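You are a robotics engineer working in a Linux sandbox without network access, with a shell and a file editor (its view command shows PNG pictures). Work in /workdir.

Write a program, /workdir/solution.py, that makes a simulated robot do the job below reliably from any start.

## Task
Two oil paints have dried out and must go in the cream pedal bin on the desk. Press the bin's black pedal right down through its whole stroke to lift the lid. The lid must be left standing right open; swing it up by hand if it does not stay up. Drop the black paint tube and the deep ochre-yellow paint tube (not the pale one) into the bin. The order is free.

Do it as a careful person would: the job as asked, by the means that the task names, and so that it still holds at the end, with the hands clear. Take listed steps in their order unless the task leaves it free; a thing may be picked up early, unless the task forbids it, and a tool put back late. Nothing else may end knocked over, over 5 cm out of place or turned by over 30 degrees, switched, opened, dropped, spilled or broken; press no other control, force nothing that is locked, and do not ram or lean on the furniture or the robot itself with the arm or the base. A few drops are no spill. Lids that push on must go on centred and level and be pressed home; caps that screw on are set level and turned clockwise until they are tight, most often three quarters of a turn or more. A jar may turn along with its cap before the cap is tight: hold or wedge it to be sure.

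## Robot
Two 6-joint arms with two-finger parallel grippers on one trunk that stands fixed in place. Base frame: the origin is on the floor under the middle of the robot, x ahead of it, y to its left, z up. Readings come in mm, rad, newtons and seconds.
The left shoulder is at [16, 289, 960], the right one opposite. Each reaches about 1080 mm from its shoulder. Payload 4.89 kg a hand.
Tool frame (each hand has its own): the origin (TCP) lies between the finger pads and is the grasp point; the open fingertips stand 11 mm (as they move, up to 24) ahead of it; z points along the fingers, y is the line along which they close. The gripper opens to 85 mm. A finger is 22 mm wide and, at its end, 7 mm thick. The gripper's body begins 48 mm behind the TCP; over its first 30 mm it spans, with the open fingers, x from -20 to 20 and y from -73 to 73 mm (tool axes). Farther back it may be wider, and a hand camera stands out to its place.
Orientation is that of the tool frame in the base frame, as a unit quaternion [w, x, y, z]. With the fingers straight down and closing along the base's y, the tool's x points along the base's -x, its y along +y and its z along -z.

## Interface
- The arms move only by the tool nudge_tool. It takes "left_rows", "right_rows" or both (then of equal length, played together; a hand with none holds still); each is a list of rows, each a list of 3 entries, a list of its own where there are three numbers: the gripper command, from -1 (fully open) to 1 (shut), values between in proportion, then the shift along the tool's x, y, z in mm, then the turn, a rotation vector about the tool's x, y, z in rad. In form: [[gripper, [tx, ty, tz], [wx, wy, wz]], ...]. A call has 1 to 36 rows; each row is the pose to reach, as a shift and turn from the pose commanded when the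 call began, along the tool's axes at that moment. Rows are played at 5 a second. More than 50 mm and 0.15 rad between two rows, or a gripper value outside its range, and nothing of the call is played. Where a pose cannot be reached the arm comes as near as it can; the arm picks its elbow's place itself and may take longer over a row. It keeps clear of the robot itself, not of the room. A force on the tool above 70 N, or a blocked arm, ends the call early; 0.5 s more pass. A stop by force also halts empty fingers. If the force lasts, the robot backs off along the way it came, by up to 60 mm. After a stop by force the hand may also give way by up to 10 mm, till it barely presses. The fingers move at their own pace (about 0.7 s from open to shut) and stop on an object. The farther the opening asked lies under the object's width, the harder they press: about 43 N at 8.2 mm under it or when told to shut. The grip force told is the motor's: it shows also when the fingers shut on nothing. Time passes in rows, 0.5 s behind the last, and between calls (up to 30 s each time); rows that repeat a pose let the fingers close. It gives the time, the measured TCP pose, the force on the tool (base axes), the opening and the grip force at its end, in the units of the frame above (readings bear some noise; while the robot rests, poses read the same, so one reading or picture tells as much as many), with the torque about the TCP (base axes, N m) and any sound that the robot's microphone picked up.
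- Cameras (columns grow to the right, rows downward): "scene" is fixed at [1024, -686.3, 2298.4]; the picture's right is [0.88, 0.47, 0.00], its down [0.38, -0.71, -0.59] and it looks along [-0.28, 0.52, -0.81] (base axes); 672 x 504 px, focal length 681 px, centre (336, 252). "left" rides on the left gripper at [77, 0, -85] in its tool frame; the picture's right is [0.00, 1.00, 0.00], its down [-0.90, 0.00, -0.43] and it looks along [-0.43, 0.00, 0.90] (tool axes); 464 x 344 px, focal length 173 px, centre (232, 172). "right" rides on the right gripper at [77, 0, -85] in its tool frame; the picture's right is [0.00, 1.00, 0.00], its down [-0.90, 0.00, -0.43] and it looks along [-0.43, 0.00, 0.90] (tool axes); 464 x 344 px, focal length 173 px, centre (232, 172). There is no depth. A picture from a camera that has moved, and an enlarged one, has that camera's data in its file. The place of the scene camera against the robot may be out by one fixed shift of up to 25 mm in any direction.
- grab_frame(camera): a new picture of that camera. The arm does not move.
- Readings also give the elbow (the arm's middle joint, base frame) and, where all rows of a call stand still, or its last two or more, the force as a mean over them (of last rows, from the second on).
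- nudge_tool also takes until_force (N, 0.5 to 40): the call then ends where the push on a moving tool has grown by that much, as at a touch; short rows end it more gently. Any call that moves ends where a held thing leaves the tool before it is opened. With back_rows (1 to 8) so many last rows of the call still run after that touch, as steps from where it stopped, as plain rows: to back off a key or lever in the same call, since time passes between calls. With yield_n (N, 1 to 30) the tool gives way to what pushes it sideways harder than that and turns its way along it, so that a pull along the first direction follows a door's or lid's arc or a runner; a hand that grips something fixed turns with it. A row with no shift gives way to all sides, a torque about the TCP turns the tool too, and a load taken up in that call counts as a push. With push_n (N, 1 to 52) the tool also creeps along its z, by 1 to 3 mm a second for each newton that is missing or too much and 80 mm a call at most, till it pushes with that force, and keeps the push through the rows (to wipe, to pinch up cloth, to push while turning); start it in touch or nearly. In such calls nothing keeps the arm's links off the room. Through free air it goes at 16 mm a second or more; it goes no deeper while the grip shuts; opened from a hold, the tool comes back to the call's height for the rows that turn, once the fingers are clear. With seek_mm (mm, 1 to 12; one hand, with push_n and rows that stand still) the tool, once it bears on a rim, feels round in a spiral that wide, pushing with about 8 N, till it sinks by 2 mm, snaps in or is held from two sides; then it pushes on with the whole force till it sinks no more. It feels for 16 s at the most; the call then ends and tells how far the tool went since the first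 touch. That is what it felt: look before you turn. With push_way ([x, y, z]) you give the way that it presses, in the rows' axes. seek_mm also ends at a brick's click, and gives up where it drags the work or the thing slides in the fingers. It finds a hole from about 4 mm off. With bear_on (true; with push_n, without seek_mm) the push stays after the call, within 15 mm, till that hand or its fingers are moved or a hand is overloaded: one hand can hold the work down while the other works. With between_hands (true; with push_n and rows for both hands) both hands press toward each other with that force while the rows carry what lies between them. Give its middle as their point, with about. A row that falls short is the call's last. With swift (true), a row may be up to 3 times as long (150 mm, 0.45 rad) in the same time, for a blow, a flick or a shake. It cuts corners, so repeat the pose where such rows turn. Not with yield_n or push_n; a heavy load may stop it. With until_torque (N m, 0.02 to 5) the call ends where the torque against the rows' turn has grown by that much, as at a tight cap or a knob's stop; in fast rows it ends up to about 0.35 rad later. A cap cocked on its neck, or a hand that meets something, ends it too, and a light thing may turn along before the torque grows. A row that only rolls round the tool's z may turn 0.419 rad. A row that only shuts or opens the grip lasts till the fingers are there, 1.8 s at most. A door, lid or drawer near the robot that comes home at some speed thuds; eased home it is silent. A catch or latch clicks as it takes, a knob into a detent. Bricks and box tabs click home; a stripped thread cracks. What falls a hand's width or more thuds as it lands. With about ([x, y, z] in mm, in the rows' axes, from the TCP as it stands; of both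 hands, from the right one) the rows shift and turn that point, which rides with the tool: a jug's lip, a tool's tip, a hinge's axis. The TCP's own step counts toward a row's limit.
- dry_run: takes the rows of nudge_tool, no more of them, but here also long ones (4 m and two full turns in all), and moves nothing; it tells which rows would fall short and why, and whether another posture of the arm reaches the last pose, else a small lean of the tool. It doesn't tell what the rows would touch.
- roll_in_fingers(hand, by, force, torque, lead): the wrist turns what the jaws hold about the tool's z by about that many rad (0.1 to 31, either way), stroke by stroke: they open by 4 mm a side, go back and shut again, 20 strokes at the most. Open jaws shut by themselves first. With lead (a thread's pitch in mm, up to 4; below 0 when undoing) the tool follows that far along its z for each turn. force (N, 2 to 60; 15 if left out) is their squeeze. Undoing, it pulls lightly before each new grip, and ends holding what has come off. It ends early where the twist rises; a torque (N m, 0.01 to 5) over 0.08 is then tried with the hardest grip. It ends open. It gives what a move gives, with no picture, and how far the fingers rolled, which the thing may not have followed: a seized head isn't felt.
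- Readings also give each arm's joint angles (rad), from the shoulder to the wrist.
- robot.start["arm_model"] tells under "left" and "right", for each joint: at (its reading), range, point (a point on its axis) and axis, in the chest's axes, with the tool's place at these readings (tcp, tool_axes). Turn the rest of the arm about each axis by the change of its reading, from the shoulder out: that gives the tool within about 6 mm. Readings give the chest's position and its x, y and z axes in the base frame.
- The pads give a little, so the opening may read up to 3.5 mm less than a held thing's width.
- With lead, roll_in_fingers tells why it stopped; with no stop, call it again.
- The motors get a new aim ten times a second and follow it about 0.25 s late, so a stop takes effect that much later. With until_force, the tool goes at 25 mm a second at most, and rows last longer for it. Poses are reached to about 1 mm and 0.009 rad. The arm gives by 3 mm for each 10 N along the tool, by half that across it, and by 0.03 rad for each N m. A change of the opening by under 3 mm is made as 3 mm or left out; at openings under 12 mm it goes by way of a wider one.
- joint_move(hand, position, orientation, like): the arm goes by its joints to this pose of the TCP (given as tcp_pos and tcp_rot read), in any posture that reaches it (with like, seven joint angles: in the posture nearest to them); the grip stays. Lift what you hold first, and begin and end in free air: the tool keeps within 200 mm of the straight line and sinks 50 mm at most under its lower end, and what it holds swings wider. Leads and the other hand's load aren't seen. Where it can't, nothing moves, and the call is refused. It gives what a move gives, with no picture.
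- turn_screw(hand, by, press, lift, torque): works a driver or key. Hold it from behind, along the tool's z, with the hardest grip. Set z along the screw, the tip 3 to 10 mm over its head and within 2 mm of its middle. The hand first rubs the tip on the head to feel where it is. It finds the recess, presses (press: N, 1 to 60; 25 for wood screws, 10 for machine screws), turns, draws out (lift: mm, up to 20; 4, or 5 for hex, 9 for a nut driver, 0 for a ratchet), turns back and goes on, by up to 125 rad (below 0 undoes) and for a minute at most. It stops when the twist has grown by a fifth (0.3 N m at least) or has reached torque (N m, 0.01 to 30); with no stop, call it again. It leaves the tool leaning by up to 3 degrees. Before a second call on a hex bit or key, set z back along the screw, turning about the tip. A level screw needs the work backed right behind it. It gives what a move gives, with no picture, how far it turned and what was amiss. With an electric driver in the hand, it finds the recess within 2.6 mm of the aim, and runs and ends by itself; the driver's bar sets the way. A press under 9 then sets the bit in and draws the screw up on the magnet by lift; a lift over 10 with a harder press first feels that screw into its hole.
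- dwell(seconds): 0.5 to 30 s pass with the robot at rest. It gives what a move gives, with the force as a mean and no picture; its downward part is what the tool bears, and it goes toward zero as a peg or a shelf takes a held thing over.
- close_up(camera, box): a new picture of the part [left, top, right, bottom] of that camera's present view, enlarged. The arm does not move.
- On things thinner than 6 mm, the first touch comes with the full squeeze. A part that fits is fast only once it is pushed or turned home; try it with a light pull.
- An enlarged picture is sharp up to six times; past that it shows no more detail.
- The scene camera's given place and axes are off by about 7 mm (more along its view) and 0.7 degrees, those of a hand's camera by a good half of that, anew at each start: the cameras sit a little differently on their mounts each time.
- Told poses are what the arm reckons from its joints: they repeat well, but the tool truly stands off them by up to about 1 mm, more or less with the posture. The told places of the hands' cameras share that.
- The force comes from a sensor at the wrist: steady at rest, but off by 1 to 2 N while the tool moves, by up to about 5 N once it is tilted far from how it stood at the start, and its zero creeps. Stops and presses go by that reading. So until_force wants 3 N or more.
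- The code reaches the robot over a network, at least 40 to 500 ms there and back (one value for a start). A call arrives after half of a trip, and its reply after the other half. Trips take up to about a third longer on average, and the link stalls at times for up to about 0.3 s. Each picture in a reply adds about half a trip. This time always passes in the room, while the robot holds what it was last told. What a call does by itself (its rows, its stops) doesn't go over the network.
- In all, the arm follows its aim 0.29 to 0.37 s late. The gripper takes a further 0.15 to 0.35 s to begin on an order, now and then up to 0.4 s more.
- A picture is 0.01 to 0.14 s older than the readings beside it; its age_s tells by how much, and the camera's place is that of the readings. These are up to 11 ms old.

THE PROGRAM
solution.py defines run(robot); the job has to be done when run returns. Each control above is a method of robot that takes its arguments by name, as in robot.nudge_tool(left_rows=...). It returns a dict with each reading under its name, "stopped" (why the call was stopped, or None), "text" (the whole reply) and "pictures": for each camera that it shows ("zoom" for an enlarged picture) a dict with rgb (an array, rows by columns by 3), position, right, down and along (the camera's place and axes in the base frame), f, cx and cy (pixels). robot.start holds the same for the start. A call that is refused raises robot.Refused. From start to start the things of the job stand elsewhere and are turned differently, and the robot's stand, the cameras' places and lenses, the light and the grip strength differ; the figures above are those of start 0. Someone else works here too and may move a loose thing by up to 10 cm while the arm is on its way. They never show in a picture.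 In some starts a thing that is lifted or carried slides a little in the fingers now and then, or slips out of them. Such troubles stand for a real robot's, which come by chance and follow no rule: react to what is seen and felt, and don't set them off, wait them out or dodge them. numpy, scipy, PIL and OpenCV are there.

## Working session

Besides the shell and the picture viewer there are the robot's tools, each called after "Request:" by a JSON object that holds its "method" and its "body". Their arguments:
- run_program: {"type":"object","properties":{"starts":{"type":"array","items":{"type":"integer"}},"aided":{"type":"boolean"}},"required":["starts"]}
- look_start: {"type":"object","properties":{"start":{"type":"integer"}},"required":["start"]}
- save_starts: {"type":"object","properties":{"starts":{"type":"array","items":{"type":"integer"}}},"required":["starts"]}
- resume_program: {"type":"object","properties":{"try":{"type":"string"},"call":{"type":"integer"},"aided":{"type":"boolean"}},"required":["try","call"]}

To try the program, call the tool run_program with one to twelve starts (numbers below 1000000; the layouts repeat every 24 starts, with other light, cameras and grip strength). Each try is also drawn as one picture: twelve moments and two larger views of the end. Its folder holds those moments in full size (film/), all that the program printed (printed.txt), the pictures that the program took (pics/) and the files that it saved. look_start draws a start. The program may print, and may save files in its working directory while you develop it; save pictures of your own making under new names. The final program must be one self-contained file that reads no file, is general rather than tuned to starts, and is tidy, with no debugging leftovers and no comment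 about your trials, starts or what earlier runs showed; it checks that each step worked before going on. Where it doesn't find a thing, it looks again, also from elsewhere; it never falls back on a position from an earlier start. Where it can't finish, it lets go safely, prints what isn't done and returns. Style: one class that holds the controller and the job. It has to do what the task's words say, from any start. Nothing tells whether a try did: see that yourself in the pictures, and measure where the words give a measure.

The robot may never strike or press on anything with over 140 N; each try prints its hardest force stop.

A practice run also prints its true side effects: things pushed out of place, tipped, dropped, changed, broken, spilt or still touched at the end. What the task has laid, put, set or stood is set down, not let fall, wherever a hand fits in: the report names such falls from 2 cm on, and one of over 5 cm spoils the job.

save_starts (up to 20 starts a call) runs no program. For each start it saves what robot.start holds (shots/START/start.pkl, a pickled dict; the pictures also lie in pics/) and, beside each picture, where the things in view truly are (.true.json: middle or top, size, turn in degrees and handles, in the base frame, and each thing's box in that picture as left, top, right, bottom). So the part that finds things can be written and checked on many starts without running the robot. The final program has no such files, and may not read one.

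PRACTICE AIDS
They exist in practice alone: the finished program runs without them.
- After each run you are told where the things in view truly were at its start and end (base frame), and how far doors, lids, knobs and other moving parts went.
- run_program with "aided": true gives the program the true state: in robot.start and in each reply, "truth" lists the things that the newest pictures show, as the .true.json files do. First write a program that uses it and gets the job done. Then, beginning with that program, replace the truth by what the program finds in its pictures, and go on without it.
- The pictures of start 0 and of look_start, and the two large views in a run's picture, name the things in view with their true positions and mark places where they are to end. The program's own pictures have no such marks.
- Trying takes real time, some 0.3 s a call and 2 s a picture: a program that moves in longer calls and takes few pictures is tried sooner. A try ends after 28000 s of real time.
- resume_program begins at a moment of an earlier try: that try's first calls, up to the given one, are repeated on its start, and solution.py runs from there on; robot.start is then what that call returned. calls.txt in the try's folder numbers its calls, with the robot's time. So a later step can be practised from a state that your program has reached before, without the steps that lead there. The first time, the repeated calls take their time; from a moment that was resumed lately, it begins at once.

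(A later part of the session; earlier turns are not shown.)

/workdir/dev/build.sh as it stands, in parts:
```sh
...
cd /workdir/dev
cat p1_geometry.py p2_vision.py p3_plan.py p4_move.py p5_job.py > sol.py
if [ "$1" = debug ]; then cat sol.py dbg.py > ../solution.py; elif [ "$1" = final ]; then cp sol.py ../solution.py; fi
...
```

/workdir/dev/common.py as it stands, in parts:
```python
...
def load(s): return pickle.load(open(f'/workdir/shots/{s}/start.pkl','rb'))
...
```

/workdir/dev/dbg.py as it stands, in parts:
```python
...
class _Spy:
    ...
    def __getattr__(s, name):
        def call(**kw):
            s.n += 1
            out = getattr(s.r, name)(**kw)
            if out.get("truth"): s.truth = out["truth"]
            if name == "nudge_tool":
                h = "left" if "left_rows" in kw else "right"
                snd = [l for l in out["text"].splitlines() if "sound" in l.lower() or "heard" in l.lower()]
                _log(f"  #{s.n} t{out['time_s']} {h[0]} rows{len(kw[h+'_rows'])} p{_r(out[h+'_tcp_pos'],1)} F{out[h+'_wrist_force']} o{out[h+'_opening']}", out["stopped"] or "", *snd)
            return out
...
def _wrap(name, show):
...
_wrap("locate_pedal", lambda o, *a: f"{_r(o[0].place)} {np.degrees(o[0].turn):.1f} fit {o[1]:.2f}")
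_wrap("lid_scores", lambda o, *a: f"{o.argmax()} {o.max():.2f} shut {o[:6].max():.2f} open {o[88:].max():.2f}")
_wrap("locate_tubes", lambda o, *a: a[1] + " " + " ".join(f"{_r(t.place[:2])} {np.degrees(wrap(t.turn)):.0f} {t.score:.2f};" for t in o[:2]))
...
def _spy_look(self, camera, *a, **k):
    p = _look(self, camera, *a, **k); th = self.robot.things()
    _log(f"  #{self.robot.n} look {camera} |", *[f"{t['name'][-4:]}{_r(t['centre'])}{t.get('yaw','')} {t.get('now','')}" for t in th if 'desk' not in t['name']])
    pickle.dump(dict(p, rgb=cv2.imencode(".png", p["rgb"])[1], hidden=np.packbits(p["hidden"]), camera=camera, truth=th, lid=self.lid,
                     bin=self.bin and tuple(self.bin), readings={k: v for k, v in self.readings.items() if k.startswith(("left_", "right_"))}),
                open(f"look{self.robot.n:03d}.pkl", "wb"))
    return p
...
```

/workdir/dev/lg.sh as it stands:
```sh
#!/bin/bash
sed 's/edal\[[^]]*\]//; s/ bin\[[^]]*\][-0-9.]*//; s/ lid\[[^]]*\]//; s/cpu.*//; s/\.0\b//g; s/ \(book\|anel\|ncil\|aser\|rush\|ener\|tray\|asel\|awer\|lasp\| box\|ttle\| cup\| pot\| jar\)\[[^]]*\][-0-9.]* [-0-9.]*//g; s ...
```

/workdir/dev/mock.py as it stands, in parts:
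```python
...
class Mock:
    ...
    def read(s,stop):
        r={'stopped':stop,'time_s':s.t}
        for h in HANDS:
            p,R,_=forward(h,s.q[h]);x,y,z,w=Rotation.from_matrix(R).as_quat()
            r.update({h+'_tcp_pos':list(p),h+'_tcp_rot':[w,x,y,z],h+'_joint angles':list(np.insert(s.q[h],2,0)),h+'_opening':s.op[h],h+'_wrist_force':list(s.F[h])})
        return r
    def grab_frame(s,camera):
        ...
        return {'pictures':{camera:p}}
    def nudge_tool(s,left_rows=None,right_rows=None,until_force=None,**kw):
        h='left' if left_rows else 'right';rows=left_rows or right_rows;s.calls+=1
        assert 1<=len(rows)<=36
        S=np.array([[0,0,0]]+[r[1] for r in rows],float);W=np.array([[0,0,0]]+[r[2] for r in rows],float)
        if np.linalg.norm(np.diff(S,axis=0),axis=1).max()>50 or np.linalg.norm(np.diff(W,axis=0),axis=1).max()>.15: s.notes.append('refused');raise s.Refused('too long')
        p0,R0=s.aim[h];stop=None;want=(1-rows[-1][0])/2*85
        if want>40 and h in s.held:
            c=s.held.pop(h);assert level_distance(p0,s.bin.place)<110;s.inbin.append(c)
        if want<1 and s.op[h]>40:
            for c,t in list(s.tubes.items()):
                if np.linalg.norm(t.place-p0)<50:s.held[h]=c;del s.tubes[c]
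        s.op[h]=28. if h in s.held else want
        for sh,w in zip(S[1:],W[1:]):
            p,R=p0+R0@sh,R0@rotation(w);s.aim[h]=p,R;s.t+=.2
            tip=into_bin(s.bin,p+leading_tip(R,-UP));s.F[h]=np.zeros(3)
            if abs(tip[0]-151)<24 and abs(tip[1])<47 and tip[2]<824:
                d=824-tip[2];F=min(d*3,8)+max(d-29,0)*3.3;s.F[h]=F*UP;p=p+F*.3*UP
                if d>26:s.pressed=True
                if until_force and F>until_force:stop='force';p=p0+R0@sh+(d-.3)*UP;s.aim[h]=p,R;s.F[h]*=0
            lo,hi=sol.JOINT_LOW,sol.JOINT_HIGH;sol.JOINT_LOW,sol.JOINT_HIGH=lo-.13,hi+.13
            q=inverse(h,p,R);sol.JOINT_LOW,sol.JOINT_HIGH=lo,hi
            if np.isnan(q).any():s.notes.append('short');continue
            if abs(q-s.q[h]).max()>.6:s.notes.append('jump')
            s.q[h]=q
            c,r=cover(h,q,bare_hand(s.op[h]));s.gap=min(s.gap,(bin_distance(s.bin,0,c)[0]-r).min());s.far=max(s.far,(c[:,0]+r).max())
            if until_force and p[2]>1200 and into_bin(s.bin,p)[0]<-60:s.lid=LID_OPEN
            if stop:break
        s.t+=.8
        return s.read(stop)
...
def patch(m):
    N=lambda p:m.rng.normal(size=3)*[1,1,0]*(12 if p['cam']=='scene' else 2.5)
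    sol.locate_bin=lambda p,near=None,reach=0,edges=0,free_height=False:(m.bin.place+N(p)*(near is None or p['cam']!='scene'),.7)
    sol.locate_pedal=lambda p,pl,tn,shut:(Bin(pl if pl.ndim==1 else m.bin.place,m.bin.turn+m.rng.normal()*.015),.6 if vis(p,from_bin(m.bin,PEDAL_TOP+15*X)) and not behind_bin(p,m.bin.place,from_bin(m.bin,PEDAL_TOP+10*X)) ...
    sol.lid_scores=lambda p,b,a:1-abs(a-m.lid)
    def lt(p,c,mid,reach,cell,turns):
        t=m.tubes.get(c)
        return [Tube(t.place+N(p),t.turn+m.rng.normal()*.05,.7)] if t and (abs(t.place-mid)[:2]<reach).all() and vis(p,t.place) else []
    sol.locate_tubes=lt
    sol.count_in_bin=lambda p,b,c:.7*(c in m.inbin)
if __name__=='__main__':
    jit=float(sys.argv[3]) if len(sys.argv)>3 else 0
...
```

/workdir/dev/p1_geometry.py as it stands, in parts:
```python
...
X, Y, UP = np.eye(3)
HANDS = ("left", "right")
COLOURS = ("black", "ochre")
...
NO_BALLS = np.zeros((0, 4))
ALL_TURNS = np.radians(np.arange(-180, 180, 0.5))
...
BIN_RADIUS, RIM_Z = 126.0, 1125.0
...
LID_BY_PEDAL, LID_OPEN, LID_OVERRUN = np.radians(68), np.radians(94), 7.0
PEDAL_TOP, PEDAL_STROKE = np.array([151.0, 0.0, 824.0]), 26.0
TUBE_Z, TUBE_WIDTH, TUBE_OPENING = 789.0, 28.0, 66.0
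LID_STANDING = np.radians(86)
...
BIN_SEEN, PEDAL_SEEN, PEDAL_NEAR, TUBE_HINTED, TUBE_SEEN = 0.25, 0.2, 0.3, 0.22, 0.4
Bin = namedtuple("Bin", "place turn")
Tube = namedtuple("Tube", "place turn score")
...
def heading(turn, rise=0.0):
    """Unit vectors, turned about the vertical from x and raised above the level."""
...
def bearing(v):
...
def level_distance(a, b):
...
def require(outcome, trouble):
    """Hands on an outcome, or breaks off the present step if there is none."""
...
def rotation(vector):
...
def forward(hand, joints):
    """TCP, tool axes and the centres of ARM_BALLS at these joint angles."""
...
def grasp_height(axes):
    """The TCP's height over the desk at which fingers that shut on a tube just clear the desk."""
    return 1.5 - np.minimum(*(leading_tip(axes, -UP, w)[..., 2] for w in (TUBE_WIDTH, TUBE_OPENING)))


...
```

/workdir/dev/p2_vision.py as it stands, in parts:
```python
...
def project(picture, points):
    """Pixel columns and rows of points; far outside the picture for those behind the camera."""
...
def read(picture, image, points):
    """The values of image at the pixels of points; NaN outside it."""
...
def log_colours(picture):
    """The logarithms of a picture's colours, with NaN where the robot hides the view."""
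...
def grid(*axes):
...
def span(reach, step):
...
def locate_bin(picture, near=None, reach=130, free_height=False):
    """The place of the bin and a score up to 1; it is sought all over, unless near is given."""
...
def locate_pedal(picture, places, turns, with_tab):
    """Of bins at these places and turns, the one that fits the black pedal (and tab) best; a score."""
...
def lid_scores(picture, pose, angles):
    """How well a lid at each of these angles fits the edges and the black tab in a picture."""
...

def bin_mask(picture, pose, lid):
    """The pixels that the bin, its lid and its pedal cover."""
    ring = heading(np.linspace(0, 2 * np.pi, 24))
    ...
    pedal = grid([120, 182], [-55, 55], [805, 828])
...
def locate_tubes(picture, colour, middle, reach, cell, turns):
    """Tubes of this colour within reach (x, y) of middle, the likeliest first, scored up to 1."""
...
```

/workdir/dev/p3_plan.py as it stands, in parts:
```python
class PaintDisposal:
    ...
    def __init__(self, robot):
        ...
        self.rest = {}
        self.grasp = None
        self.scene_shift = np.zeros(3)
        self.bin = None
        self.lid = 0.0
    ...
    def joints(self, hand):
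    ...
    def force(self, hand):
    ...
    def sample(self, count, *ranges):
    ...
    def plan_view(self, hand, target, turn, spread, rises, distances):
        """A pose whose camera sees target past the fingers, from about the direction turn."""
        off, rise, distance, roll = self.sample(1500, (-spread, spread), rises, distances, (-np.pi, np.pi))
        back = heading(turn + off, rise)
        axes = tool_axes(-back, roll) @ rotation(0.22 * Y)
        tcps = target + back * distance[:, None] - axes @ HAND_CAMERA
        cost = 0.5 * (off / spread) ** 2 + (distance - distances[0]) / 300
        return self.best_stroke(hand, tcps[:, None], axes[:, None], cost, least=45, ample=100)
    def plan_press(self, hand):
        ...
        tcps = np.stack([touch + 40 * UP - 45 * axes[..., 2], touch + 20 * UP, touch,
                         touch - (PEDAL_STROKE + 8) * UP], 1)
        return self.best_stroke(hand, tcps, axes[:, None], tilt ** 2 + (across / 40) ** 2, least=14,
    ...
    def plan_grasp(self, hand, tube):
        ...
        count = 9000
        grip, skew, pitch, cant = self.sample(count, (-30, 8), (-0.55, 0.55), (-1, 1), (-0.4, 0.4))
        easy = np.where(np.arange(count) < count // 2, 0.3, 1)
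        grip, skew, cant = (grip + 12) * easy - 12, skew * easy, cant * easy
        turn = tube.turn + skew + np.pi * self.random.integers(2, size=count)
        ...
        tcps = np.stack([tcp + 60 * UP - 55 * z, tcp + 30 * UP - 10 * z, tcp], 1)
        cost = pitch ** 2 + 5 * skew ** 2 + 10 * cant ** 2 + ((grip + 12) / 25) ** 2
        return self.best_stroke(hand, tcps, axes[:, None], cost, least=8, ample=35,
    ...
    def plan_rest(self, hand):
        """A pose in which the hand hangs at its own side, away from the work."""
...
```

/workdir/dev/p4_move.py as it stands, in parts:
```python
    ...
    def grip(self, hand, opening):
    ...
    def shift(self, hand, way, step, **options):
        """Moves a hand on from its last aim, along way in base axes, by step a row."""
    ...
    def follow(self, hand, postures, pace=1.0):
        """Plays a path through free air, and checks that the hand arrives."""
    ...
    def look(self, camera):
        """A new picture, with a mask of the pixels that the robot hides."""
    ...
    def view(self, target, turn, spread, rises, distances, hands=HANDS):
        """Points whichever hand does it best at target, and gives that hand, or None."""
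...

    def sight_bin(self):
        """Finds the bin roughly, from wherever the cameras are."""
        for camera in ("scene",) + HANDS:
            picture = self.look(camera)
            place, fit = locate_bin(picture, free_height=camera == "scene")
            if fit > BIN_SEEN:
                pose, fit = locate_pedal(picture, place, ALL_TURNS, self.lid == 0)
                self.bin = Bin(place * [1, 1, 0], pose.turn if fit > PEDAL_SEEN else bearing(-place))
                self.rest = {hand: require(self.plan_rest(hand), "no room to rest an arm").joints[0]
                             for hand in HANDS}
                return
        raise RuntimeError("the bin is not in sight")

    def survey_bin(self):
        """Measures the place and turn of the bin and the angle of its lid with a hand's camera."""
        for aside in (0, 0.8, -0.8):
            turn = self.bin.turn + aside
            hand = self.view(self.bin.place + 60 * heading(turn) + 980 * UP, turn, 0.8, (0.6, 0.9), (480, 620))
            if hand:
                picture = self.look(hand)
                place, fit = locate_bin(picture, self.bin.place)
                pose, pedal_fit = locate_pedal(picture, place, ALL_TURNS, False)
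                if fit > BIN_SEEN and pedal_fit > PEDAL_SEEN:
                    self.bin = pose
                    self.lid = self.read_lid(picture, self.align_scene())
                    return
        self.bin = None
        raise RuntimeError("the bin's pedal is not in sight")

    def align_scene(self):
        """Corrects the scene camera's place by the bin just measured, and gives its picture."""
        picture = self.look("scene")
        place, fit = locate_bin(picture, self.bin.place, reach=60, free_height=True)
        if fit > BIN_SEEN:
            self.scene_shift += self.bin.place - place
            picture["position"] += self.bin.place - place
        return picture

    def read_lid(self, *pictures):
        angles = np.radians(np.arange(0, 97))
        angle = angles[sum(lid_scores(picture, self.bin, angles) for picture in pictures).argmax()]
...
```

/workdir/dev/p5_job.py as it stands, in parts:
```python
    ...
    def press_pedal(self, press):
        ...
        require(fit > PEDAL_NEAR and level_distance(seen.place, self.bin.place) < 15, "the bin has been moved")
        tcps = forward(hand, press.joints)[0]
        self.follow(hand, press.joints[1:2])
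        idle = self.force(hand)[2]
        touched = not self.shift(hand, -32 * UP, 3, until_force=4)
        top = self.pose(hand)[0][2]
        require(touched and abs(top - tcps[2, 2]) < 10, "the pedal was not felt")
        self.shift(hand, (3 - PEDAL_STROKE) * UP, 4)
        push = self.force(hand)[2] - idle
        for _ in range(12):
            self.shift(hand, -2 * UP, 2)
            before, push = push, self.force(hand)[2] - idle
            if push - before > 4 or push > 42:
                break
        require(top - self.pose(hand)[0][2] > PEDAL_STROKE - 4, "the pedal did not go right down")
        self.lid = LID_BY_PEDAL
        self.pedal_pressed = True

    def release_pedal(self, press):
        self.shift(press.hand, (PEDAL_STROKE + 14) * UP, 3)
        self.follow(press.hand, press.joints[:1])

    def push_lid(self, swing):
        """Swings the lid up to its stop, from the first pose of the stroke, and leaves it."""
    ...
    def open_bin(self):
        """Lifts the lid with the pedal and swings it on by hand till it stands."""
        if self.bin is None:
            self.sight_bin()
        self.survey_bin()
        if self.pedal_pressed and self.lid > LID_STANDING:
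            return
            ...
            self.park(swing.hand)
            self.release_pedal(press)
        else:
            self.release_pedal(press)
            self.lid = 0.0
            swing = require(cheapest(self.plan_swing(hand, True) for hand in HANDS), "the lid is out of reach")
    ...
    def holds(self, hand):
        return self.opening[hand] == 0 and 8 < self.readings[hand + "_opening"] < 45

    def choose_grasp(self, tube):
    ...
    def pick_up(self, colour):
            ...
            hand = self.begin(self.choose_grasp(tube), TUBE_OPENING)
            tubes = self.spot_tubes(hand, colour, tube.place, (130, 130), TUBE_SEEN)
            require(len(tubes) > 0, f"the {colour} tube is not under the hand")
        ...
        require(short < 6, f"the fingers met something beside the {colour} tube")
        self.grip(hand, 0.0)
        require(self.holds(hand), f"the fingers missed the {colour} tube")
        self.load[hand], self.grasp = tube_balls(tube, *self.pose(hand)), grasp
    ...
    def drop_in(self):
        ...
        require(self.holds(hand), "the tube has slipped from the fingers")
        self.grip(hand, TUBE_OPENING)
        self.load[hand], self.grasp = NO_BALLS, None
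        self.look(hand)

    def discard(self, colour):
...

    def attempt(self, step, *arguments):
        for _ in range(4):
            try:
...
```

View /workdir/dev/v.png

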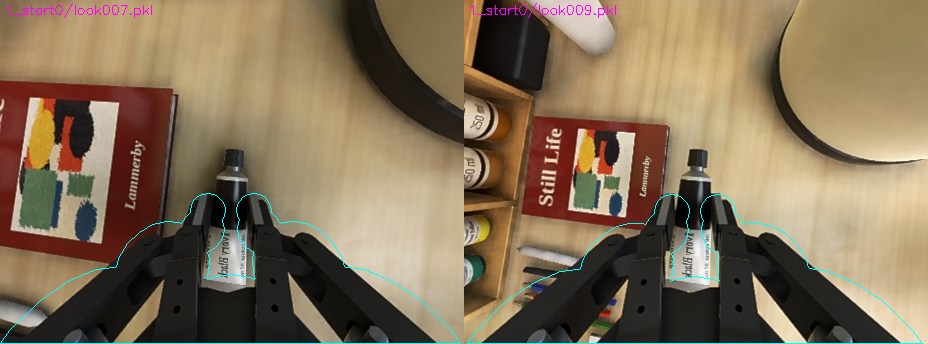

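```bash
cd /workdir/dev; python3 - <<'EOF'
s=open('p1_geometry.py').read()
s=s.replace("np.array([151.0, 0.0, 824.0]), 26.0","np.array([151.0, 0.0, 824.0]), 30.0")
s=s.replace("return 1.5 - np.minimum","return 0.7 - np.minimum")
s=s.replace("TUBE_Z, TUBE_WIDTH, TUBE_OPENING = 789.0, 28.0, 66.0","TUBE_Z, TUBE_WIDTH, TUBE_OPENING, TUBE_SQUEEZE = 789.0, 28.0, 66.0, 8.0")
open('p1_geometry.py','w').write(s)

s=open('p2_vision.py').read()
s=s.replace('''def bin_mask(''','''def mouth_share(picture, middle, radius):
    """How much of a disc at the rim's height is as dark as the bin's inside; NaN if it is hidden."""
    grey = log_colours(picture)[..., 1].copy()
    offsets = grid(span(radius, radius / 6), span(radius, radius / 6), [0.0])
    disc = offsets[np.linalg.norm(offsets, axis=1) <= radius] + [*middle[:2], RIM_Z]
    values = read(picture, grey, disc)
    values = values[np.isfinite(values)]
    return np.mean(values < np.log(75)) if len(values) > 12 else np.nan


def bin_mask(''')
open('p2_vision.py','w').write(s)

s=open('p3_plan.py').read()
s=s.replace("        self.grasp = None\n","        self.grasp = None\n        self.hints = {colour: [] for colour in COLOURS}\n")
s=s.replace("touch - (PEDAL_STROKE + 8) * UP","touch - (PEDAL_STROKE + 3) * UP")
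s=s.replace('''        off, rise, distance, roll = self.sample(1500, (-spread, spread), rises, distances, (-np.pi, np.pi))
''','''        off, rise, distance, roll, nod = self.sample(
            2500, (-spread, spread), rises, distances, (-np.pi, np.pi), (-0.15, 0.25))
''').replace("rotation(0.22 * Y)","rotation(nod[:, None] * Y)").replace("(distance - distances[0]) / 300","(distance - distances[0]) / 300 + 5 * (nod - 0.18) ** 2")
s=s.replace("(-30, 8), (-0.55, 0.55)","(-34, 2), (-0.55, 0.55)").replace("(grip + 12) * easy - 12","(grip + 18) * easy - 18").replace("((grip + 12) / 25) ** 2","((grip + 18) / 25) ** 2")
open('p3_plan.py','w').write(s)

s=open('p4_move.py').read()
a=s.index("    def sight_bin")
s=s[:a]+'''    def sight_bin(self):
        """Finds the bin roughly, from wherever the cameras are."""
        for camera in ("scene",) + HANDS:
            picture = self.look(camera)
            place, fit = locate_bin(picture, free_height=camera == "scene")
            if fit > BIN_SEEN:
                pose, fit = locate_pedal(picture, place, ALL_TURNS, self.lid == 0)
                self.bin = Bin(place * [1, 1, 0], pose.turn if fit > PEDAL_SEEN else bearing(-place))
                picture["position"] -= place * UP
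                self.note_tubes(picture)
                self.rest = {hand: require(self.plan_rest(hand), "no room to rest an arm").joints[0]
                             for hand in HANDS}
                return
        raise RuntimeError("the bin is not in sight")

    def survey_bin(self):
        """Measures the place and turn of the bin and the angle of its lid with a hand's camera."""
        if self.bin is None:
            self.sight_bin()
        for aside in (0, 0.8, -0.8):
            turn = self.bin.turn + aside
            hand = self.view(self.bin.place + 60 * heading(turn) + 1000 * UP, turn, 0.8, (0.65, 0.95), (500, 640))
            if hand:
                picture = self.look(hand)
                place, fit = locate_bin(picture, self.bin.place)
                pose, pedal_fit = locate_pedal(picture, place, ALL_TURNS, False)
                if fit > BIN_SEEN and pedal_fit > PEDAL_SEEN:
                    self.bin = pose
                    self.lid = self.read_lid(picture, self.align_scene())
                    self.note_tubes(picture)
                    return
        self.bin = None
        raise RuntimeError("the bin's pedal is not in sight")

    def align_scene(self):
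        """Corrects the scene camera's place by the bin just measured, and gives its picture."""
        picture = self.look("scene")
        place, fit = locate_bin(picture, self.bin.place, reach=60, free_height=True)
        if fit > BIN_SEEN:
            self.scene_shift += self.bin.place - place
            picture["position"] += self.bin.place - place
        return picture

    def read_lid(self, *pictures):
        """The lid's angle; 0 unless the pictures show the bin's dark inside."""
        if not any(mouth_share(picture, self.bin.place, 80) > 0.6 for picture in pictures):
            return 0.0
        angles = np.radians(np.arange(30, 97))
        return angles[sum(lid_scores(picture, self.bin, angles) for picture in pictures).argmax()]

    def spot_tubes(self, picture, colour, middle, reach, least):
        """Tubes of a colour that a picture shows on the desk, the likeliest first."""
        picture = dict(picture, hidden=picture["hidden"] | bin_mask(picture, self.bin, self.lid))
        cell, count = (4, 24) if max(reach) > 150 else (2, 48)
        turns = np.linspace(0, 2 * np.pi, count, endpoint=False)
        return [tube for tube in locate_tubes(picture, colour, middle, reach, cell, turns) if tube.score > least]

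    def note_tubes(self, picture):
        """Notes where a picture hints at tubes, to look there first."""
        for colour, hints in self.hints.items():
            hints += self.spot_tubes(picture, colour, 700 * X, (450, 900), TUBE_HINTED)

    def find_tube(self, colour):
        """Seeks a tube with the hands' cameras: where it was glimpsed, then all round the bin."""
        self.note_tubes(self.look("scene"))
        hints = self.hints[colour]
        ahead = bearing(self.bin.place)
        hints += [Tube(self.bin.place + distance * heading(ahead + side * turn), 0, 0)
                  for distance, turn in ((300, 1.4), (520, 1.55), (280, 0.6)) for side in (1, -1)]
        while hints:
            target = np.append(max(hints, key=lambda hint: hint.score).place[:2], TUBE_Z)
            hints[:] = [hint for hint in hints if level_distance(hint.place, target) > 70]
            hand = self.view(target, bearing(-target), 1.0, (0.9, 1.45), (420, 540))
            if hand:
                tubes = self.spot_tubes(self.look(hand), colour, target, (320, 320), TUBE_HINTED)
                if tubes and tubes[0].score > TUBE_SEEN:
                    return tubes[0]
        return None
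'''
open('p4_move.py','w').write(s)

s=open('p5_job.py').read()
a=s.index("        tcps = forward(hand, press.joints)[0]");b=s.index("    def push_lid")
s=s[:a]+'''        self.follow(hand, press.joints[1:2])
        top, idle = forward(hand, press.joints[2])[0][2], self.force(hand)[2]
        self.shift(hand, (top - PEDAL_STROKE - self.pose(hand)[0][2]) * UP, 4, until_force=35)
        sunk = top - self.pose(hand)[0][2]
        for _ in range(20):
            self.shift(hand, -2.5 * UP, 2.5)
            before, sunk = sunk, top - self.pose(hand)[0][2]
            stalled = sunk > PEDAL_STROKE - 5 and sunk - before < 0.7
            if stalled or sunk > PEDAL_STROKE + 6 or self.force(hand)[2] - idle > 44:
                break
        require(abs(sunk - PEDAL_STROKE) < 6, "the pedal did not go down to its stop")
        self.lid = max(self.lid, LID_BY_PEDAL)
        self.pedal_pressed = True

    def release_pedal(self, press, step):
        self.shift(press.hand, (PEDAL_STROKE + 12) * UP, step)
        self.follow(press.hand, press.joints[:1])

'''+s[b:]
s=s.replace("""            self.release_pedal(press)
        else:
            self.release_pedal(press)
""","""            self.release_pedal(press, 4)
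        else:
            self.release_pedal(press, 1.2)
""")
s=s.replace("""        if self.bin is None:
            self.sight_bin()
        self.survey_bin()
        if self.pedal""","""        self.survey_bin()
        if self.pedal""")
s=s.replace('''        return self.opening[hand] == 0 and 8 < self.readings[hand + "_opening"] < 45
''','''        return self.readings[hand + "_finger_force"] > 3 and self.readings[hand + "_opening"] > 8

    def squeeze(self, hand):
        """Shuts the fingers bit by bit until they hold a tube, which a hard grip would crush."""
        for opening in np.arange(TUBE_WIDTH + 1, 8, -3.1):
            self.grip(hand, opening)
            if self.readings[hand + "_finger_force"] > TUBE_SQUEEZE:
                break
''')
s=s.replace("self.spot_tubes(hand, colour, tube.place","self.spot_tubes(self.look(hand), colour, tube.place")
s=s.replace("        self.grip(hand, 0.0)\n","        self.hints[colour].append(tube._replace(score=1))\n        self.squeeze(hand)\n")
s=s.replace('''        self.grip(hand, TUBE_OPENING)
        self.load[hand], self.grasp = NO_BALLS, None
        self.look(hand)
''','''        middle = self.pose(hand)[0] + self.pose(hand)[1] @ self.load[hand][1, :3]
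        require(mouth_share(self.look(hand), middle, 65) > 0.85, "the bin's mouth is not under the tube")
        self.grip(hand, TUBE_OPENING)
        self.load[hand], self.grasp = NO_BALLS, None
        floor = self.bin.place + 800 * UP
        if self.view(floor, bearing(-floor), 3, (1.42, 1.57), (470, 600), [hand]):
            picture = self.look(hand)
            pixels = project(picture, floor + 130 * heading(ALL_TURNS))
            self.robot.close_up(camera=hand, box=np.clip([*pixels.min(0), *pixels.max(0)], 0, [464, 344] * 2).astype(int).tolist())
''')
s=s.replace("def attempt(self, step, *arguments):\n        for _ in range(4):","def attempt(self, step, *arguments):\n        for _ in range(6):")
open('p5_job.py','w').write(s)

s=open('dbg.py').read()
s=s.replace(" o{out[h+'_opening']}\""," o{out[h+'_opening']}/{out[h+'_finger_force']}\"")
s=s.replace('''_wrap("lid_scores", lambda o, *a: f"{o.argmax()} {o.max():.2f} shut {o[:6].max():.2f} open {o[88:].max():.2f}")''','''_wrap("lid_scores", lambda o, *a: f"{o.argmax()+30} {o.max():.2f} low {o[:55].max():.2f}")
_wrap("mouth_share", lambda o, *a: f"{o:.2f}")''')
s=s.replace("if 'desk' not in t['name']]","if 'bin' in t['name'] or 'tube' in t['name']]")
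open('dbg.py','w').write(s)

s=open('mock.py').read()
s=s.replace("h+'_opening':s.op[h],","h+'_opening':s.op[h],h+'_finger_force':12.*(h in s.held),")
s=s.replace("if want<1 and s.op[h]>40:","if want<30 and s.op[h]>40:")
s=s.replace("    def nudge_tool(","    def close_up(s,camera,box):return {'pictures':{'zoom':s.grab_frame(camera)['pictures'][camera]}}\n    def nudge_tool(")
s=s.replace("    sol.locate_tubes=lt\n","    sol.locate_tubes=lt\n    sol.mouth_share=lambda p,c,r:1.*(m.lid>1)\n")
open('mock.py','w').write(s)
EOF
./build.sh debug; export OMP_NUM_THREADS=1; python3 mock.py 0 24 | awk '{print $1,$2,$6,$8,$12,$14,$17}' | tr '\n' ';'
```

```text
0 OK 107 36 35 1063 ;1 OK 124 40 31 985 ;2 OK 101 35 30 1047 ;3 OK 106 36 30 1056 ;4 OK 121 39 28 1007 ;5 OK 109 36 30 1053 ;6 OK 116 38 31 1010 ;7 OK 114 37 29 1061 ;8 OK 107 36 25 1022 ;9 OK 112 37 26 1051 ;10 OK 120 39 30 931 ;11 OK 103 36 27 1051 ;12 OK 102 34 31 974 ;Trying again: been    ;13 OK 143 47 24 927 ;14 OK 117 40 27 907 ;15 OK 119 39 27 899 ;16 OK 112 37 31 959 ;17 OK 114 38 26 921 ;18 OK 112 36 30 1086 ;19 OK 119 39 27 972 ;20 OK 108 36 29 963 ;21 OK 100 34 31 1004 ;22 OK 112 37 28 1002 ;23 OK 112 38 27 1061 ;
```

Request:
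{"method": "run_program", "body": {"starts": [0,1,2,3,4,5,6,7], "aided": true}}

```text
start 0: the program ran to its end; ended at 176 s after 77 calls; force stops 0; side effects: none; picture: runs/012_start0/film.png
truly, at the start (base frame, mm): rag bin pedal middle [660.0, 50.0, 819.0], turned to -0.0 degrees (shut 0.0, open 6.0); rag bin lid middle [809.0, 50.0, 1143.0], turned to -0.0 degrees (shut 0.0, open 94.0); oil paint tube middle [1004.0, 254.0, 792.0], turned 88.0 degrees; rag bin middle [810.0, 50.0, 952.0], turned -90.0 degrees; oil paint tube middle [842.0, -187.0, 792.0], turned -162.0 degrees
truly, at the end (base frame, mm): rag bin pedal middle [661.0, 50.0, 819.0], turned to -0.0 degrees (shut 0.0, open 6.0); rag bin lid middle [959.0, 50.0, 1254.0], turned to 94.0 degrees (shut 0.0, open 94.0); oil paint tube middle [774.0, 3.0, 816.0], turned 97.0 degrees; rag bin middle [811.0, 50.0, 952.0], turned -90.0 degrees; oil paint tube middle [786.0, 69.0, 818.0], turned -170.0 degrees
truly, parts that move: rag bin pedal turns from 0 (shut) to 6 (open) degrees: -0 at the start, -0 to 6.5 on the way, -0 at the end; rag bin lid turns from 0 (shut) to 94 (open) degrees: -0 at the start, -0 to 94 on the way, 94 at the end; desk first upper drawer slides from 0 (shut) to 336 (open) mm: 0 at the start, 0 to 0 on the way, 0 at the end; desk first lower drawer slides from 0 (shut) to 336 (open) mm: 0 at the start, 0 to 0 on the way, 0 at the end; table easel drawer slides from 0 (shut) to 120 (open) mm: 110 at the start, 110 to 110 on the way, 110 at the end; desk second upper drawer slides from 0 (shut) to 336 (open) mm: 0 at the start, 0 to 0 on the way, 0 at the end
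Trying again: the bin has been moved.
Trying again: the right arm was stopped: stopped in row 5 (right hand): the held thing left the tool; the commanded pose is now the measured one.

start 1: the program ran to its end; ended at 207 s after 92 calls; force stops 0; side effects: none; picture: runs/012_start1/film.png
truly, at the start (base frame, mm): rag bin pedal middle [662.0, 24.0, 819.0], turned to -0.0 degrees (shut 0.0, open 6.0); rag bin lid middle [781.0, 113.0, 1143.0], turned to -0.0 degrees (shut 0.0, open 94.0); oil paint tube middle [906.0, 434.0, 792.0], turned -176.0 degrees; rag bin middle [782.0, 114.0, 952.0], turned -53.0 degrees; oil paint tube middle [897.0, -190.0, 792.0], turned 83.0 degrees
truly, at the end (base frame, mm): rag bin pedal middle [662.0, 24.0, 819.0], turned to -0.0 degrees (shut 0.0, open 6.0); rag bin lid middle [900.0, 203.0, 1254.0], turned to 94.0 degrees (shut 0.0, open 94.0); oil paint tube middle [802.0, 64.0, 816.0], turned 122.0 degrees; rag bin middle [782.0, 114.0, 952.0], turned -53.0 degrees; oil paint tube middle [781.0, 176.0, 813.0], turned 50.0 degrees
truly, parts that move: rag bin pedal turns from 0 (shut) to 6 (open) degrees: -0 at the start, -0 to 6.5 on the way, -0 at the end; rag bin lid turns from 0 (shut) to 94 (open) degrees: -0 at the start, -0 to 94 on the way, 94 at the end; desk first upper drawer slides from 0 (shut) to 336 (open) mm: 0 at the start, 0 to 0 on the way, 0 at the end; desk first lower drawer slides from 0 (shut) to 336 (open) mm: 0 at the start, 0 to 0 on the way, 0 at the end; sharpener shavings tray slides from 0 (shut) to 50 (open) mm: 0 at the start, 0 to 0 on the way, 0 at the end; table easel drawer slides from 0 (shut) to 120 (open) mm: 110 at the start, 110 to 110 on the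 way, 110 at the end; desk second upper drawer slides from 0 (shut) to 336 (open) mm: 0 at the start, 0 to 0 on the way, 0 at the end
Trying again: the left arm was stopped: stopped in row 5 (left hand): the held thing left the tool; the commanded pose is now the measured one.
Trying again: the fingers missed the black tube.

start 2: the program ran to its end; ended at 143 s after 72 calls; force stops 0; side effects: oil paint tube is still touched; picture: runs/012_start2/film.png
truly, at the start (base frame, mm): rag bin pedal middle [631.0, 120.0, 819.0], turned to -0.0 degrees (shut 0.0, open 6.0); rag bin lid middle [780.0, 116.0, 1143.0], turned to -0.0 degrees (shut 0.0, open 94.0); oil paint tube middle [718.0, 392.0, 792.0], turned -55.0 degrees; rag bin middle [781.0, 116.0, 952.0], turned -92.0 degrees; oil paint tube middle [994.0, -197.0, 792.0], turned -131.0 degrees
truly, at the end (base frame, mm): rag bin pedal middle [631.0, 120.0, 819.0], turned to -0.0 degrees (shut 0.0, open 6.0); rag bin lid middle [929.0, 112.0, 1254.0], turned to 94.0 degrees (shut 0.0, open 94.0); oil paint tube middle [782.0, 136.0, 816.0], turned -58.0 degrees; rag bin middle [781.0, 116.0, 952.0], turned -92.0 degrees; oil paint tube middle [415.0, -483.0, 1285.0], turned -22.0 degrees
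truly, parts that move: rag bin pedal turns from 0 (shut) to 6 (open) degrees: -0 at the start, -0 to 6.5 on the way, -0 at the end; rag bin lid turns from 0 (shut) to 94 (open) degrees: -0 at the start, -0 to 94 on the way, 94 at the end; desk first upper drawer slides from 0 (shut) to 336 (open) mm: 0 at the start, 0 to 0 on the way, 0 at the end; desk first lower drawer slides from 0 (shut) to 336 (open) mm: 0 at the start, 0 to 0 on the way, 0 at the end; table easel drawer slides from 0 (shut) to 120 (open) mm: 110 at the start, 110 to 110 on the way, 110 at the end
Trying again: the right arm was stopped: stopped in row 7 (right hand): the held thing left the tool; the commanded pose is now the measured one.
Trying again: the bin's mouth is not under the tube.
Trying again: the bin's mouth is not under the tube.
Trying again: the bin's mouth is not under the tube.
Trying again: the bin's mouth is not under the tube.
Trying again: the bin's mouth is not under the tube.

start 3: the program ran to its end; ended at 135 s after 59 calls; force stops 0; side effects: none; picture: runs/012_start3/film.png
truly, at the start (base frame, mm): rag bin pedal middle [661.0, 29.0, 819.0], turned to -0.0 degrees (shut 0.0, open 6.0); rag bin lid middle [808.0, 4.0, 1143.0], turned to -0.0 degrees (shut 0.0, open 94.0); oil paint tube middle [746.0, 213.0, 792.0], turned 161.0 degrees; rag bin middle [809.0, 4.0, 952.0], turned -99.0 degrees; oil paint tube middle [981.0, -235.0, 792.0], turned 171.0 degrees
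truly, at the end (base frame, mm): rag bin pedal middle [662.0, 29.0, 819.0], turned to -0.0 degrees (shut 0.0, open 6.0); rag bin lid middle [955.0, -21.0, 1254.0], turned to 94.0 degrees (shut 0.0, open 94.0); oil paint tube middle [803.0, -6.0, 816.0], turned 159.0 degrees; rag bin middle [810.0, 4.0, 952.0], turned -100.0 degrees; oil paint tube middle [811.0, 104.0, 819.0], turned 172.0 degrees
truly, parts that move: rag bin pedal turns from 0 (shut) to 6 (open) degrees: -0 at the start, -0 to 6.5 on the way, -0 at the end; rag bin lid turns from 0 (shut) to 94 (open) degrees: -0 at the start, -0 to 94 on the way, 94 at the end; desk first upper drawer slides from 0 (shut) to 336 (open) mm: 0 at the start, 0 to 0 on the way, 0 at the end; desk first lower drawer slides from 0 (shut) to 336 (open) mm: 0 at the start, 0 to 0 on the way, 0 at the end; desk second upper drawer slides from 0 (shut) to 336 (open) mm: 0 at the start, 0 to 0 on the way, 0 at the end; table easel drawer slides from 0 (shut) to 120 (open) mm: 110 at the start, 110 to 110 on the way, 110 at the end

start 4: the program ran to its end; ended at 152 s after 66 calls; force stops 0; side effects: none; picture: runs/012_start4/film.png
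truly, at the start (base frame, mm): rag bin pedal middle [753.0, -16.0, 819.0], turned to -0.0 degrees (shut 0.0, open 6.0); rag bin lid middle [824.0, 115.0, 1143.0], turned to -0.0 degrees (shut 0.0, open 94.0); oil paint tube middle [928.0, 357.0, 792.0], turned 176.0 degrees; rag bin middle [825.0, 116.0, 952.0], turned -28.0 degrees; oil paint tube middle [819.0, -127.0, 792.0], turned 70.0 degrees
truly, at the end (base frame, mm): rag bin pedal middle [753.0, -15.0, 819.0], turned to -0.0 degrees (shut 0.0, open 6.0); rag bin lid middle [896.0, 246.0, 1254.0], turned to 94.0 degrees (shut 0.0, open 94.0); oil paint tube middle [850.0, 135.0, 816.0], turned -167.0 degrees; rag bin middle [825.0, 117.0, 952.0], turned -29.0 degrees; oil paint tube middle [817.0, 72.0, 810.0], turned -171.0 degrees
truly, parts that move: rag bin pedal turns from 0 (shut) to 6 (open) degrees: -0 at the start, -0 to 6.5 on the way, -0 at the end; rag bin lid turns from 0 (shut) to 94 (open) degrees: -0 at the start, -0 to 94 on the way, 94 at the end; desk second upper drawer slides from 0 (shut) to 336 (open) mm: 0 at the start, 0 to 0 on the way, 0 at the end; desk second lower drawer slides from 0 (shut) to 336 (open) mm: 0 at the start, 0 to 0 on the way, 0 at the end; desk first upper drawer slides from 0 (shut) to 336 (open) mm: 0 at the start, 0 to 0 on the way, 0 at the end; desk first lower drawer slides from 0 (shut) to 336 (open) mm: 0 at the start, 0 to 0 on the way, 0 at the end; table easel drawer slides from 0 (shut) to 120 (open) mm: 110 at the start, 110 to 110 on the way, 110 at the end

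start 5: the program ran to its end; ended at 127 s after 59 calls; force stops 0; side effects: none; picture: runs/012_start5/film.png
truly, at the start (base frame, mm): rag bin pedal middle [656.0, -49.0, 819.0], turned to -0.0 degrees (shut 0.0, open 6.0); rag bin lid middle [798.0, -6.0, 1143.0], turned to -0.0 degrees (shut 0.0, open 94.0); oil paint tube middle [857.0, 255.0, 792.0], turned -17.0 degrees; rag bin middle [799.0, -5.0, 952.0], turned -73.0 degrees; oil paint tube middle [990.0, -194.0, 792.0], turned 87.0 degrees
truly, at the end (base frame, mm): rag bin pedal middle [656.0, -50.0, 819.0], turned to -0.0 degrees (shut 0.0, open 6.0); rag bin lid middle [940.0, 38.0, 1254.0], turned to 94.0 degrees (shut 0.0, open 94.0); oil paint tube middle [813.0, 1.0, 816.0], turned -42.0 degrees; rag bin middle [799.0, -5.0, 952.0], turned -73.0 degrees; oil paint tube middle [874.0, -49.0, 816.0], turned -126.0 degrees
truly, parts that move: rag bin pedal turns from 0 (shut) to 6 (open) degrees: -0 at the start, -0 to 6.5 on the way, -0 at the end; rag bin lid turns from 0 (shut) to 94 (open) degrees: -0 at the start, -0 to 94 on the way, 94 at the end; desk first upper drawer slides from 0 (shut) to 336 (open) mm: 0 at the start, 0 to 0 on the way, 0 at the end; desk first lower drawer slides from 0 (shut) to 336 (open) mm: 0 at the start, 0 to 0 on the way, 0 at the end; desk second upper drawer slides from 0 (shut) to 336 (open) mm: 0 at the start, 0 to 0 on the way, 0 at the end; table easel drawer slides from 0 (shut) to 120 (open) mm: 110 at the start, 110 to 110 on the way, 110 at the end

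start 6: the program ran to its end; ended at 168 s after 72 calls; force stops 0; side effects: none; picture: runs/012_start6/film.png
truly, at the start (base frame, mm): rag bin pedal middle [780.0, 15.0, 819.0], turned to -0.0 degrees (shut 0.0, open 6.0); rag bin lid middle [828.0, -126.0, 1143.0], turned to -0.0 degrees (shut 0.0, open 94.0); oil paint tube middle [667.0, 169.0, 792.0], turned 21.0 degrees; rag bin middle [828.0, -127.0, 952.0], turned -161.0 degrees; oil paint tube middle [953.0, -437.0, 792.0], turned -2.0 degrees
truly, at the end (base frame, mm): rag bin pedal middle [780.0, 15.0, 819.0], turned to -0.0 degrees (shut 0.0, open 6.0); rag bin lid middle [876.0, -267.0, 1254.0], turned to 94.0 degrees (shut 0.0, open 94.0); oil paint tube middle [820.0, -202.0, 816.0], turned 159.0 degrees; rag bin middle [828.0, -127.0, 952.0], turned -161.0 degrees; oil paint tube middle [836.0, -124.0, 816.0], turned 30.0 degrees
truly, parts that move: rag bin pedal turns from 0 (shut) to 6 (open) degrees: -0 at the start, -0 to 6.5 on the way, -0 at the end; rag bin lid turns from 0 (shut) to 94 (open) degrees: -0 at the start, -0 to 94 on the way, 94 at the end; desk first upper drawer slides from 0 (shut) to 336 (open) mm: 0 at the start, 0 to 0 on the way, 0 at the end; desk first lower drawer slides from 0 (shut) to 336 (open) mm: 0 at the start, 0 to 0 on the way, 0 at the end; desk second upper drawer slides from 0 (shut) to 336 (open) mm: 0 at the start, 0 to 0 on the way, 0 at the end; table easel drawer slides from 0 (shut) to 120 (open) mm: 110 at the start, 110 to 110 on the way, 110 at the end
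Trying again: the right arm fell short.

start 7: the program ran to its end; ended at 152 s after 62 calls; force stops 0; side effects: none; picture: runs/012_start7/film.png
truly, at the start (base frame, mm): rag bin pedal middle [703.0, 149.0, 819.0], turned to -0.0 degrees (shut 0.0, open 6.0); rag bin lid middle [834.0, 78.0, 1143.0], turned to -0.0 degrees (shut 0.0, open 94.0); oil paint tube middle [1036.0, 368.0, 792.0], turned 27.0 degrees; rag bin middle [835.0, 78.0, 952.0], turned -118.0 degrees; oil paint tube middle [925.0, -239.0, 792.0], turned 120.0 degrees
truly, at the end (base frame, mm): rag bin pedal middle [704.0, 150.0, 819.0], turned to -0.0 degrees (shut 0.0, open 6.0); rag bin lid middle [965.0, 8.0, 1254.0], turned to 94.0 degrees (shut 0.0, open 94.0); oil paint tube middle [831.0, 68.0, 816.0], turned 30.0 degrees; rag bin middle [835.0, 78.0, 952.0], turned -118.0 degrees; oil paint tube middle [922.0, 79.0, 810.0], turned 98.0 degrees
truly, parts that move: rag bin pedal turns from 0 (shut) to 6 (open) degrees: -0 at the start, -0 to 6.5 on the way, -0 at the end; rag bin lid turns from 0 (shut) to 94 (open) degrees: -0 at the start, -0 to 94 on the way, 94 at the end; desk first upper drawer slides from 0 (shut) to 336 (open) mm: 0 at the start, 0 to 0 on the way, 0 at the end; desk first lower drawer slides from 0 (shut) to 336 (open) mm: 0 at the start, 0 to 0 on the way, 0 at the end; table easel drawer slides from 0 (shut) to 120 (open) mm: 110 at the start, 110 to 110 on the way, 110 at the end; desk second upper drawer slides from 0 (shut) to 336 (open) mm: 0 at the start, 0 to 0 on the way, 0 at the end; desk second lower drawer slides from 0 (shut) to 336 (open) mm: 0 at the start, 0 to 0 on the way, 0 at the end
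```

```bash
cd /workdir/dev; ./lg.sh ../runs/012_start0 | grep -B4 '^!! press' | cut -c1-120; for s in 0 1 2; do echo == $s; ./lg.sh ../runs/012_start$s | grep -B4 -A9 'STOP.*held' | grep -v '^!!\|^rec\|^pick\|^find' | cut -c1-140; done; echo == 1; ./lg.sh ../runs/012_start1 | grep -B12 '^!!.*missed' | cut -c1-130;  echo == 6; ./lg.sh ../runs/012_start6 | grep -B4 -m1 '^!!' | cut -c1-130; grep -h mouth_share ../runs/012_start*/log.txt | awk '{printf $2" "}'; grep -h lid_scores ../runs/012_start*/log.txt | awk '{printf $2"/"$3"/"$5" "}'
```

```text
  #6 t14.8 l rows12 p[377, 479.6, 1293.8] F[0.2, -0.1, -0.7] o85.2/0.1 
  #7 t19.6 r rows18 p[625.8, 51.4, 922.5] F[-2.6, 2, 1.8] o0/31.7 
  #8 look right |  -0  -0 tube[1004, 254, 792]88    tube[842, -187, 792]-162 
    locate_pedal [808, 55, 0] -179.5 fit 0.58 
!! press_pedal the bin has been moved
== 0
  #52 t123.3 r rows7 p[859.8, -180.2, 805.1] F[-0.6, -0.3, 0.6] o66.4/0.1 
  #53 t125.2 r rows2 p[859.9, -180.7, 805.2] F[-0.7, -0.5, 0.6] o29.2/0.1 
  #54 t127.1 r rows2 p[859.9, -180.7, 805.3] F[-0.7, -0.4, 0.9] o28/5 
  #55 t128.7 r rows2 p[859.9, -180.8, 805.4] F[-0.8, -0.8, 1.1] o26.4/12.8 
  #56 t130.3 r rows7 p[856.7, -181.1, 877.4] F[-1, -0.4, 0] o22.4/0 STOP5 the held thing left the tool
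  #57 look scene |  -0  94 tube[787, 24, 816]102    tube[841, -186, 792]-162 
    locate_tubes black [500, -332] 0 0.37; [416, -120] 150 0.36; 
    locate_tubes ochre [840, 660] -60 0.08; [1136, 448] 105 0.06; 
  #58 t135.4 r rows11 p[785.6, -217.6, 1118.6] F[-0.6, -0.3, 0.6] o84.8/0 
  #59 look right |  -0  94 tube[787, 24, 816]102    tube[841, -186, 792]-162 
    locate_tubes ochre [842, -188] -165 0.78; [1166, -364] -150 0.05; 
== 1
    locate_tubes black [904, 432] -172 0.89; [1014, 310] 97 0.15; 
  #31 t76.9 l rows3 p[921.2, 433.5, 844.9] F[-0.4, 0.7, 1] o66.4/0.1 
  #32 t79.5 l rows7 p[921.9, 434.4, 804.7] F[-0.2, 0.9, 0.4] o66.4/0 
  #33 t81.5 l rows2 p[921.9, 434.3, 804.9] F[-0.2, 0.3, 0.9] o29.1/0 
  #34 t84.1 l rows2 p[922.4, 434.7, 805.1] F[-0.9, 0.4, 0.5] o26.3/0.1 STOP2 the held thing left the tool
  #35 t85.3 l rows2 p[922.3, 434.6, 805.2] F[-0.9, 0.5, 0.5] o22.4/0 
  #36 t87.2 l rows2 p[922.3, 434.6, 805.2] F[-1, 0.1, 0.8] o22.1/10.6 
  #37 t88.9 l rows7 p[920.2, 432, 885.3] F[-0.1, -0.1, -0.8] o19.9/0 STOP5 the held thing left the tool
  #38 look scene |  -0  94 tube[906, 410, 786]-173    tube[897, -190, 792]83 
    locate_tubes black [1144, 80] -90 0.34; [1080, 520] 90 0.30; 
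    locate_tubes ochre [900, -180] 90 0.57; [944, 716] -45 0.19; 
  #39 t94.1 l rows12 p[870.4, 488.9, 1128.9] F[0.4, -0.1, -0.5] o85.1/0 
  #40 look left |  -0  94 tube[906, 410, 786]-173    tube[897, -190, 792]83 
    locate_tubes black [904, 412] -180 0.60; [584, 320] 120 0.29; 
--
    locate_tubes ochre [896, -182] 90 0.65; [896, -102] -90 0.00; 
  #77 t174.2 r rows3 p[895.1, -198, 844.1] F[0, -0.5, 0.6] o66.1/0.1 
  #78 t176.7 r rows7 p[895.4, -199.2, 804.8] F[-0.2, -1, 0] o66.1/0.1 
  #79 t178.6 r rows2 p[895.4, -199.2, 804.6] F[0, -1.3, -0.9] o29.7/2.3 
  #80 t181.2 r rows2 p[895.5, -199.1, 805] F[0.1, -1, -0.1] o25.5/0 STOP2 the held thing left the tool
  #81 t183.1 r rows2 p[895.5, -199.2, 805] F[-0.1, -1.3, -0.2] o23.2/0.9 
  #82 t185.5 r rows2 p[895.5, -199.2, 805.1] F[0.2, -1.2, -0.2] o22.7/16.6 
  #83 t187.7 r rows7 p[893.9, -195.8, 919.4] F[0.5, -1.1, -1.1] o22.7/16 
drop_in
  #84 t193 r rows20 p[769.6, 104.2, 1214.7] F[0.5, -1.2, -1.2] o22.7/16.4 
  #85 look right |  -0  94 tube[802, 64, 816]122    tube[780, 116, 1210]45 
    mouth_share 1.00 
  #86 t195.1 r rows2 p[770, 104.5, 1214.2] F[0.2, -1.1, -0.9] o66.1/0  heard: thud
  #87 t199.6 r rows18 p[737.2, 54.7, 1224.4] F[-0.1, -1.1, -0.8] o85.1/0 
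== 2
  #45 t94.8 r rows3 p[1001.6, -193.1, 846.8] F[-0.4, 0.7, -0.3] o66.4/0 
  #46 t97.3 r rows8 p[1004.2, -191.1, 806.4] F[0.4, 1.1, 0.6] o66.4/0.1 
  #47 t99 r rows2 p[1004.1, -191.1, 806.5] F[0.2, 0.9, 0.2] o29.1/0.1 
  #48 t100.7 r rows2 p[1004.1, -191.1, 806.5] F[0.2, 1.1, 0.4] o28/8.9 
  #49 t102.6 r rows7 p[991.6, -199.6, 914.1] F[-0.1, 1.2, -1.2] o24.8/0.1 STOP7 the held thing left the tool
  #50 look scene |  -0  94 tube[782, 136, 816]-58    tube[991, -227, 792]-136 
    locate_tubes black [696, -900] -45 0.28; [1148, -552] -15 0.21; 
    locate_tubes ochre [1128, -308] -150 0.11; [416, -472] 105 0.10; 
  #51 t106.8 r rows7 p[916.9, -233.4, 1113.5] F[-0.4, 0.4, -1.1] o85.1/0.1 
  #52 look right |  -0  94 tube[782, 136, 816]-58    tube[991, -227, 792]-136 
    locate_tubes ochre [996, -224] -135 0.80; [1240, -324] -75 0.07; 
== 1
  #41 t98.4 l rows14 p[920.1, 411.3, 919] F[0.5, 0.4, 0] o66.4/0 
  #42 look left |  -0  94 tube[906, 410, 786]-173    tube[897, -190, 792]83 
    locate_tubes black [902, 408] -172 0.75; [956, 514] 97 0.08; 
  #43 t100.7 l rows3 p[920.1, 410.4, 844.9] F[0.9, -0.3, 0.9] o66.4/0 
  #44 t103.3 l rows7 p[920.1, 410.7, 803.6] F[0.3, -0.1, 0.6] o66.4/0.1 
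  #45 t105.2 l rows2 p[920.1, 410.7, 804] F[0, 0.1, 0.3] o29.1/0.1 
  #46 t106.5 l rows2 p[920.3, 410.6, 804.2] F[0.2, 0.6, 0.5] o26.3/0.4 
  #47 t108.4 l rows2 p[920.3, 410.6, 804.4] F[0.2, 0.1, 0.9] o22.4/0.1 
  #48 t110.4 l rows2 p[920.3, 410.6, 804.5] F[0.5, 0.2, 0.8] o19.6/0.1 
  #49 t112.3 l rows2 p[920.3, 410.6, 804.5] F[0.3, 0, 0.6] o16.5/0.1 
  #50 t114.2 l rows2 p[920.3, 410.7, 804.5] F[0.1, 0.7, 2.8] o13.7/0.7 
  #51 t116.2 l rows2 p[920.4, 411, 804.6] F[-0.2, 0.8, 2.8] o10.9/0.2 
!! pick_up the fingers missed the black tube
== 6
0.00 0.00 0.00 0.00 1.00 1.00 1.00 0.00 0.00 1.00 1.00 1.00 0.00 0.00 1.00 1.00 nan nan nan nan nan 0.00 0.00 1.00 1.00 1.00 0.00 0.00 1.00 0.98 1.00 0.00 0.00 1.00 1.00 0.98 0.00 0.00 0.00 0.00 1.00 1.00 1.00 0.00 0.00 1.00 1.00 1.00 90/1.29/1.27 94/0.86/0.40 89/1.35/1.32 94/1.26/0.63 96/0.60/0.44 94/1.29/0.40 94/0.76/0.61 95/1.03/0.38 94/1.34/1.28 94/1.26/0.40 89/0.83/0.79 94/1.08/0.76 88/1.00/0.97 94/1.18/0.29 90/0.80/0.75 96/1.07/0.44 
```

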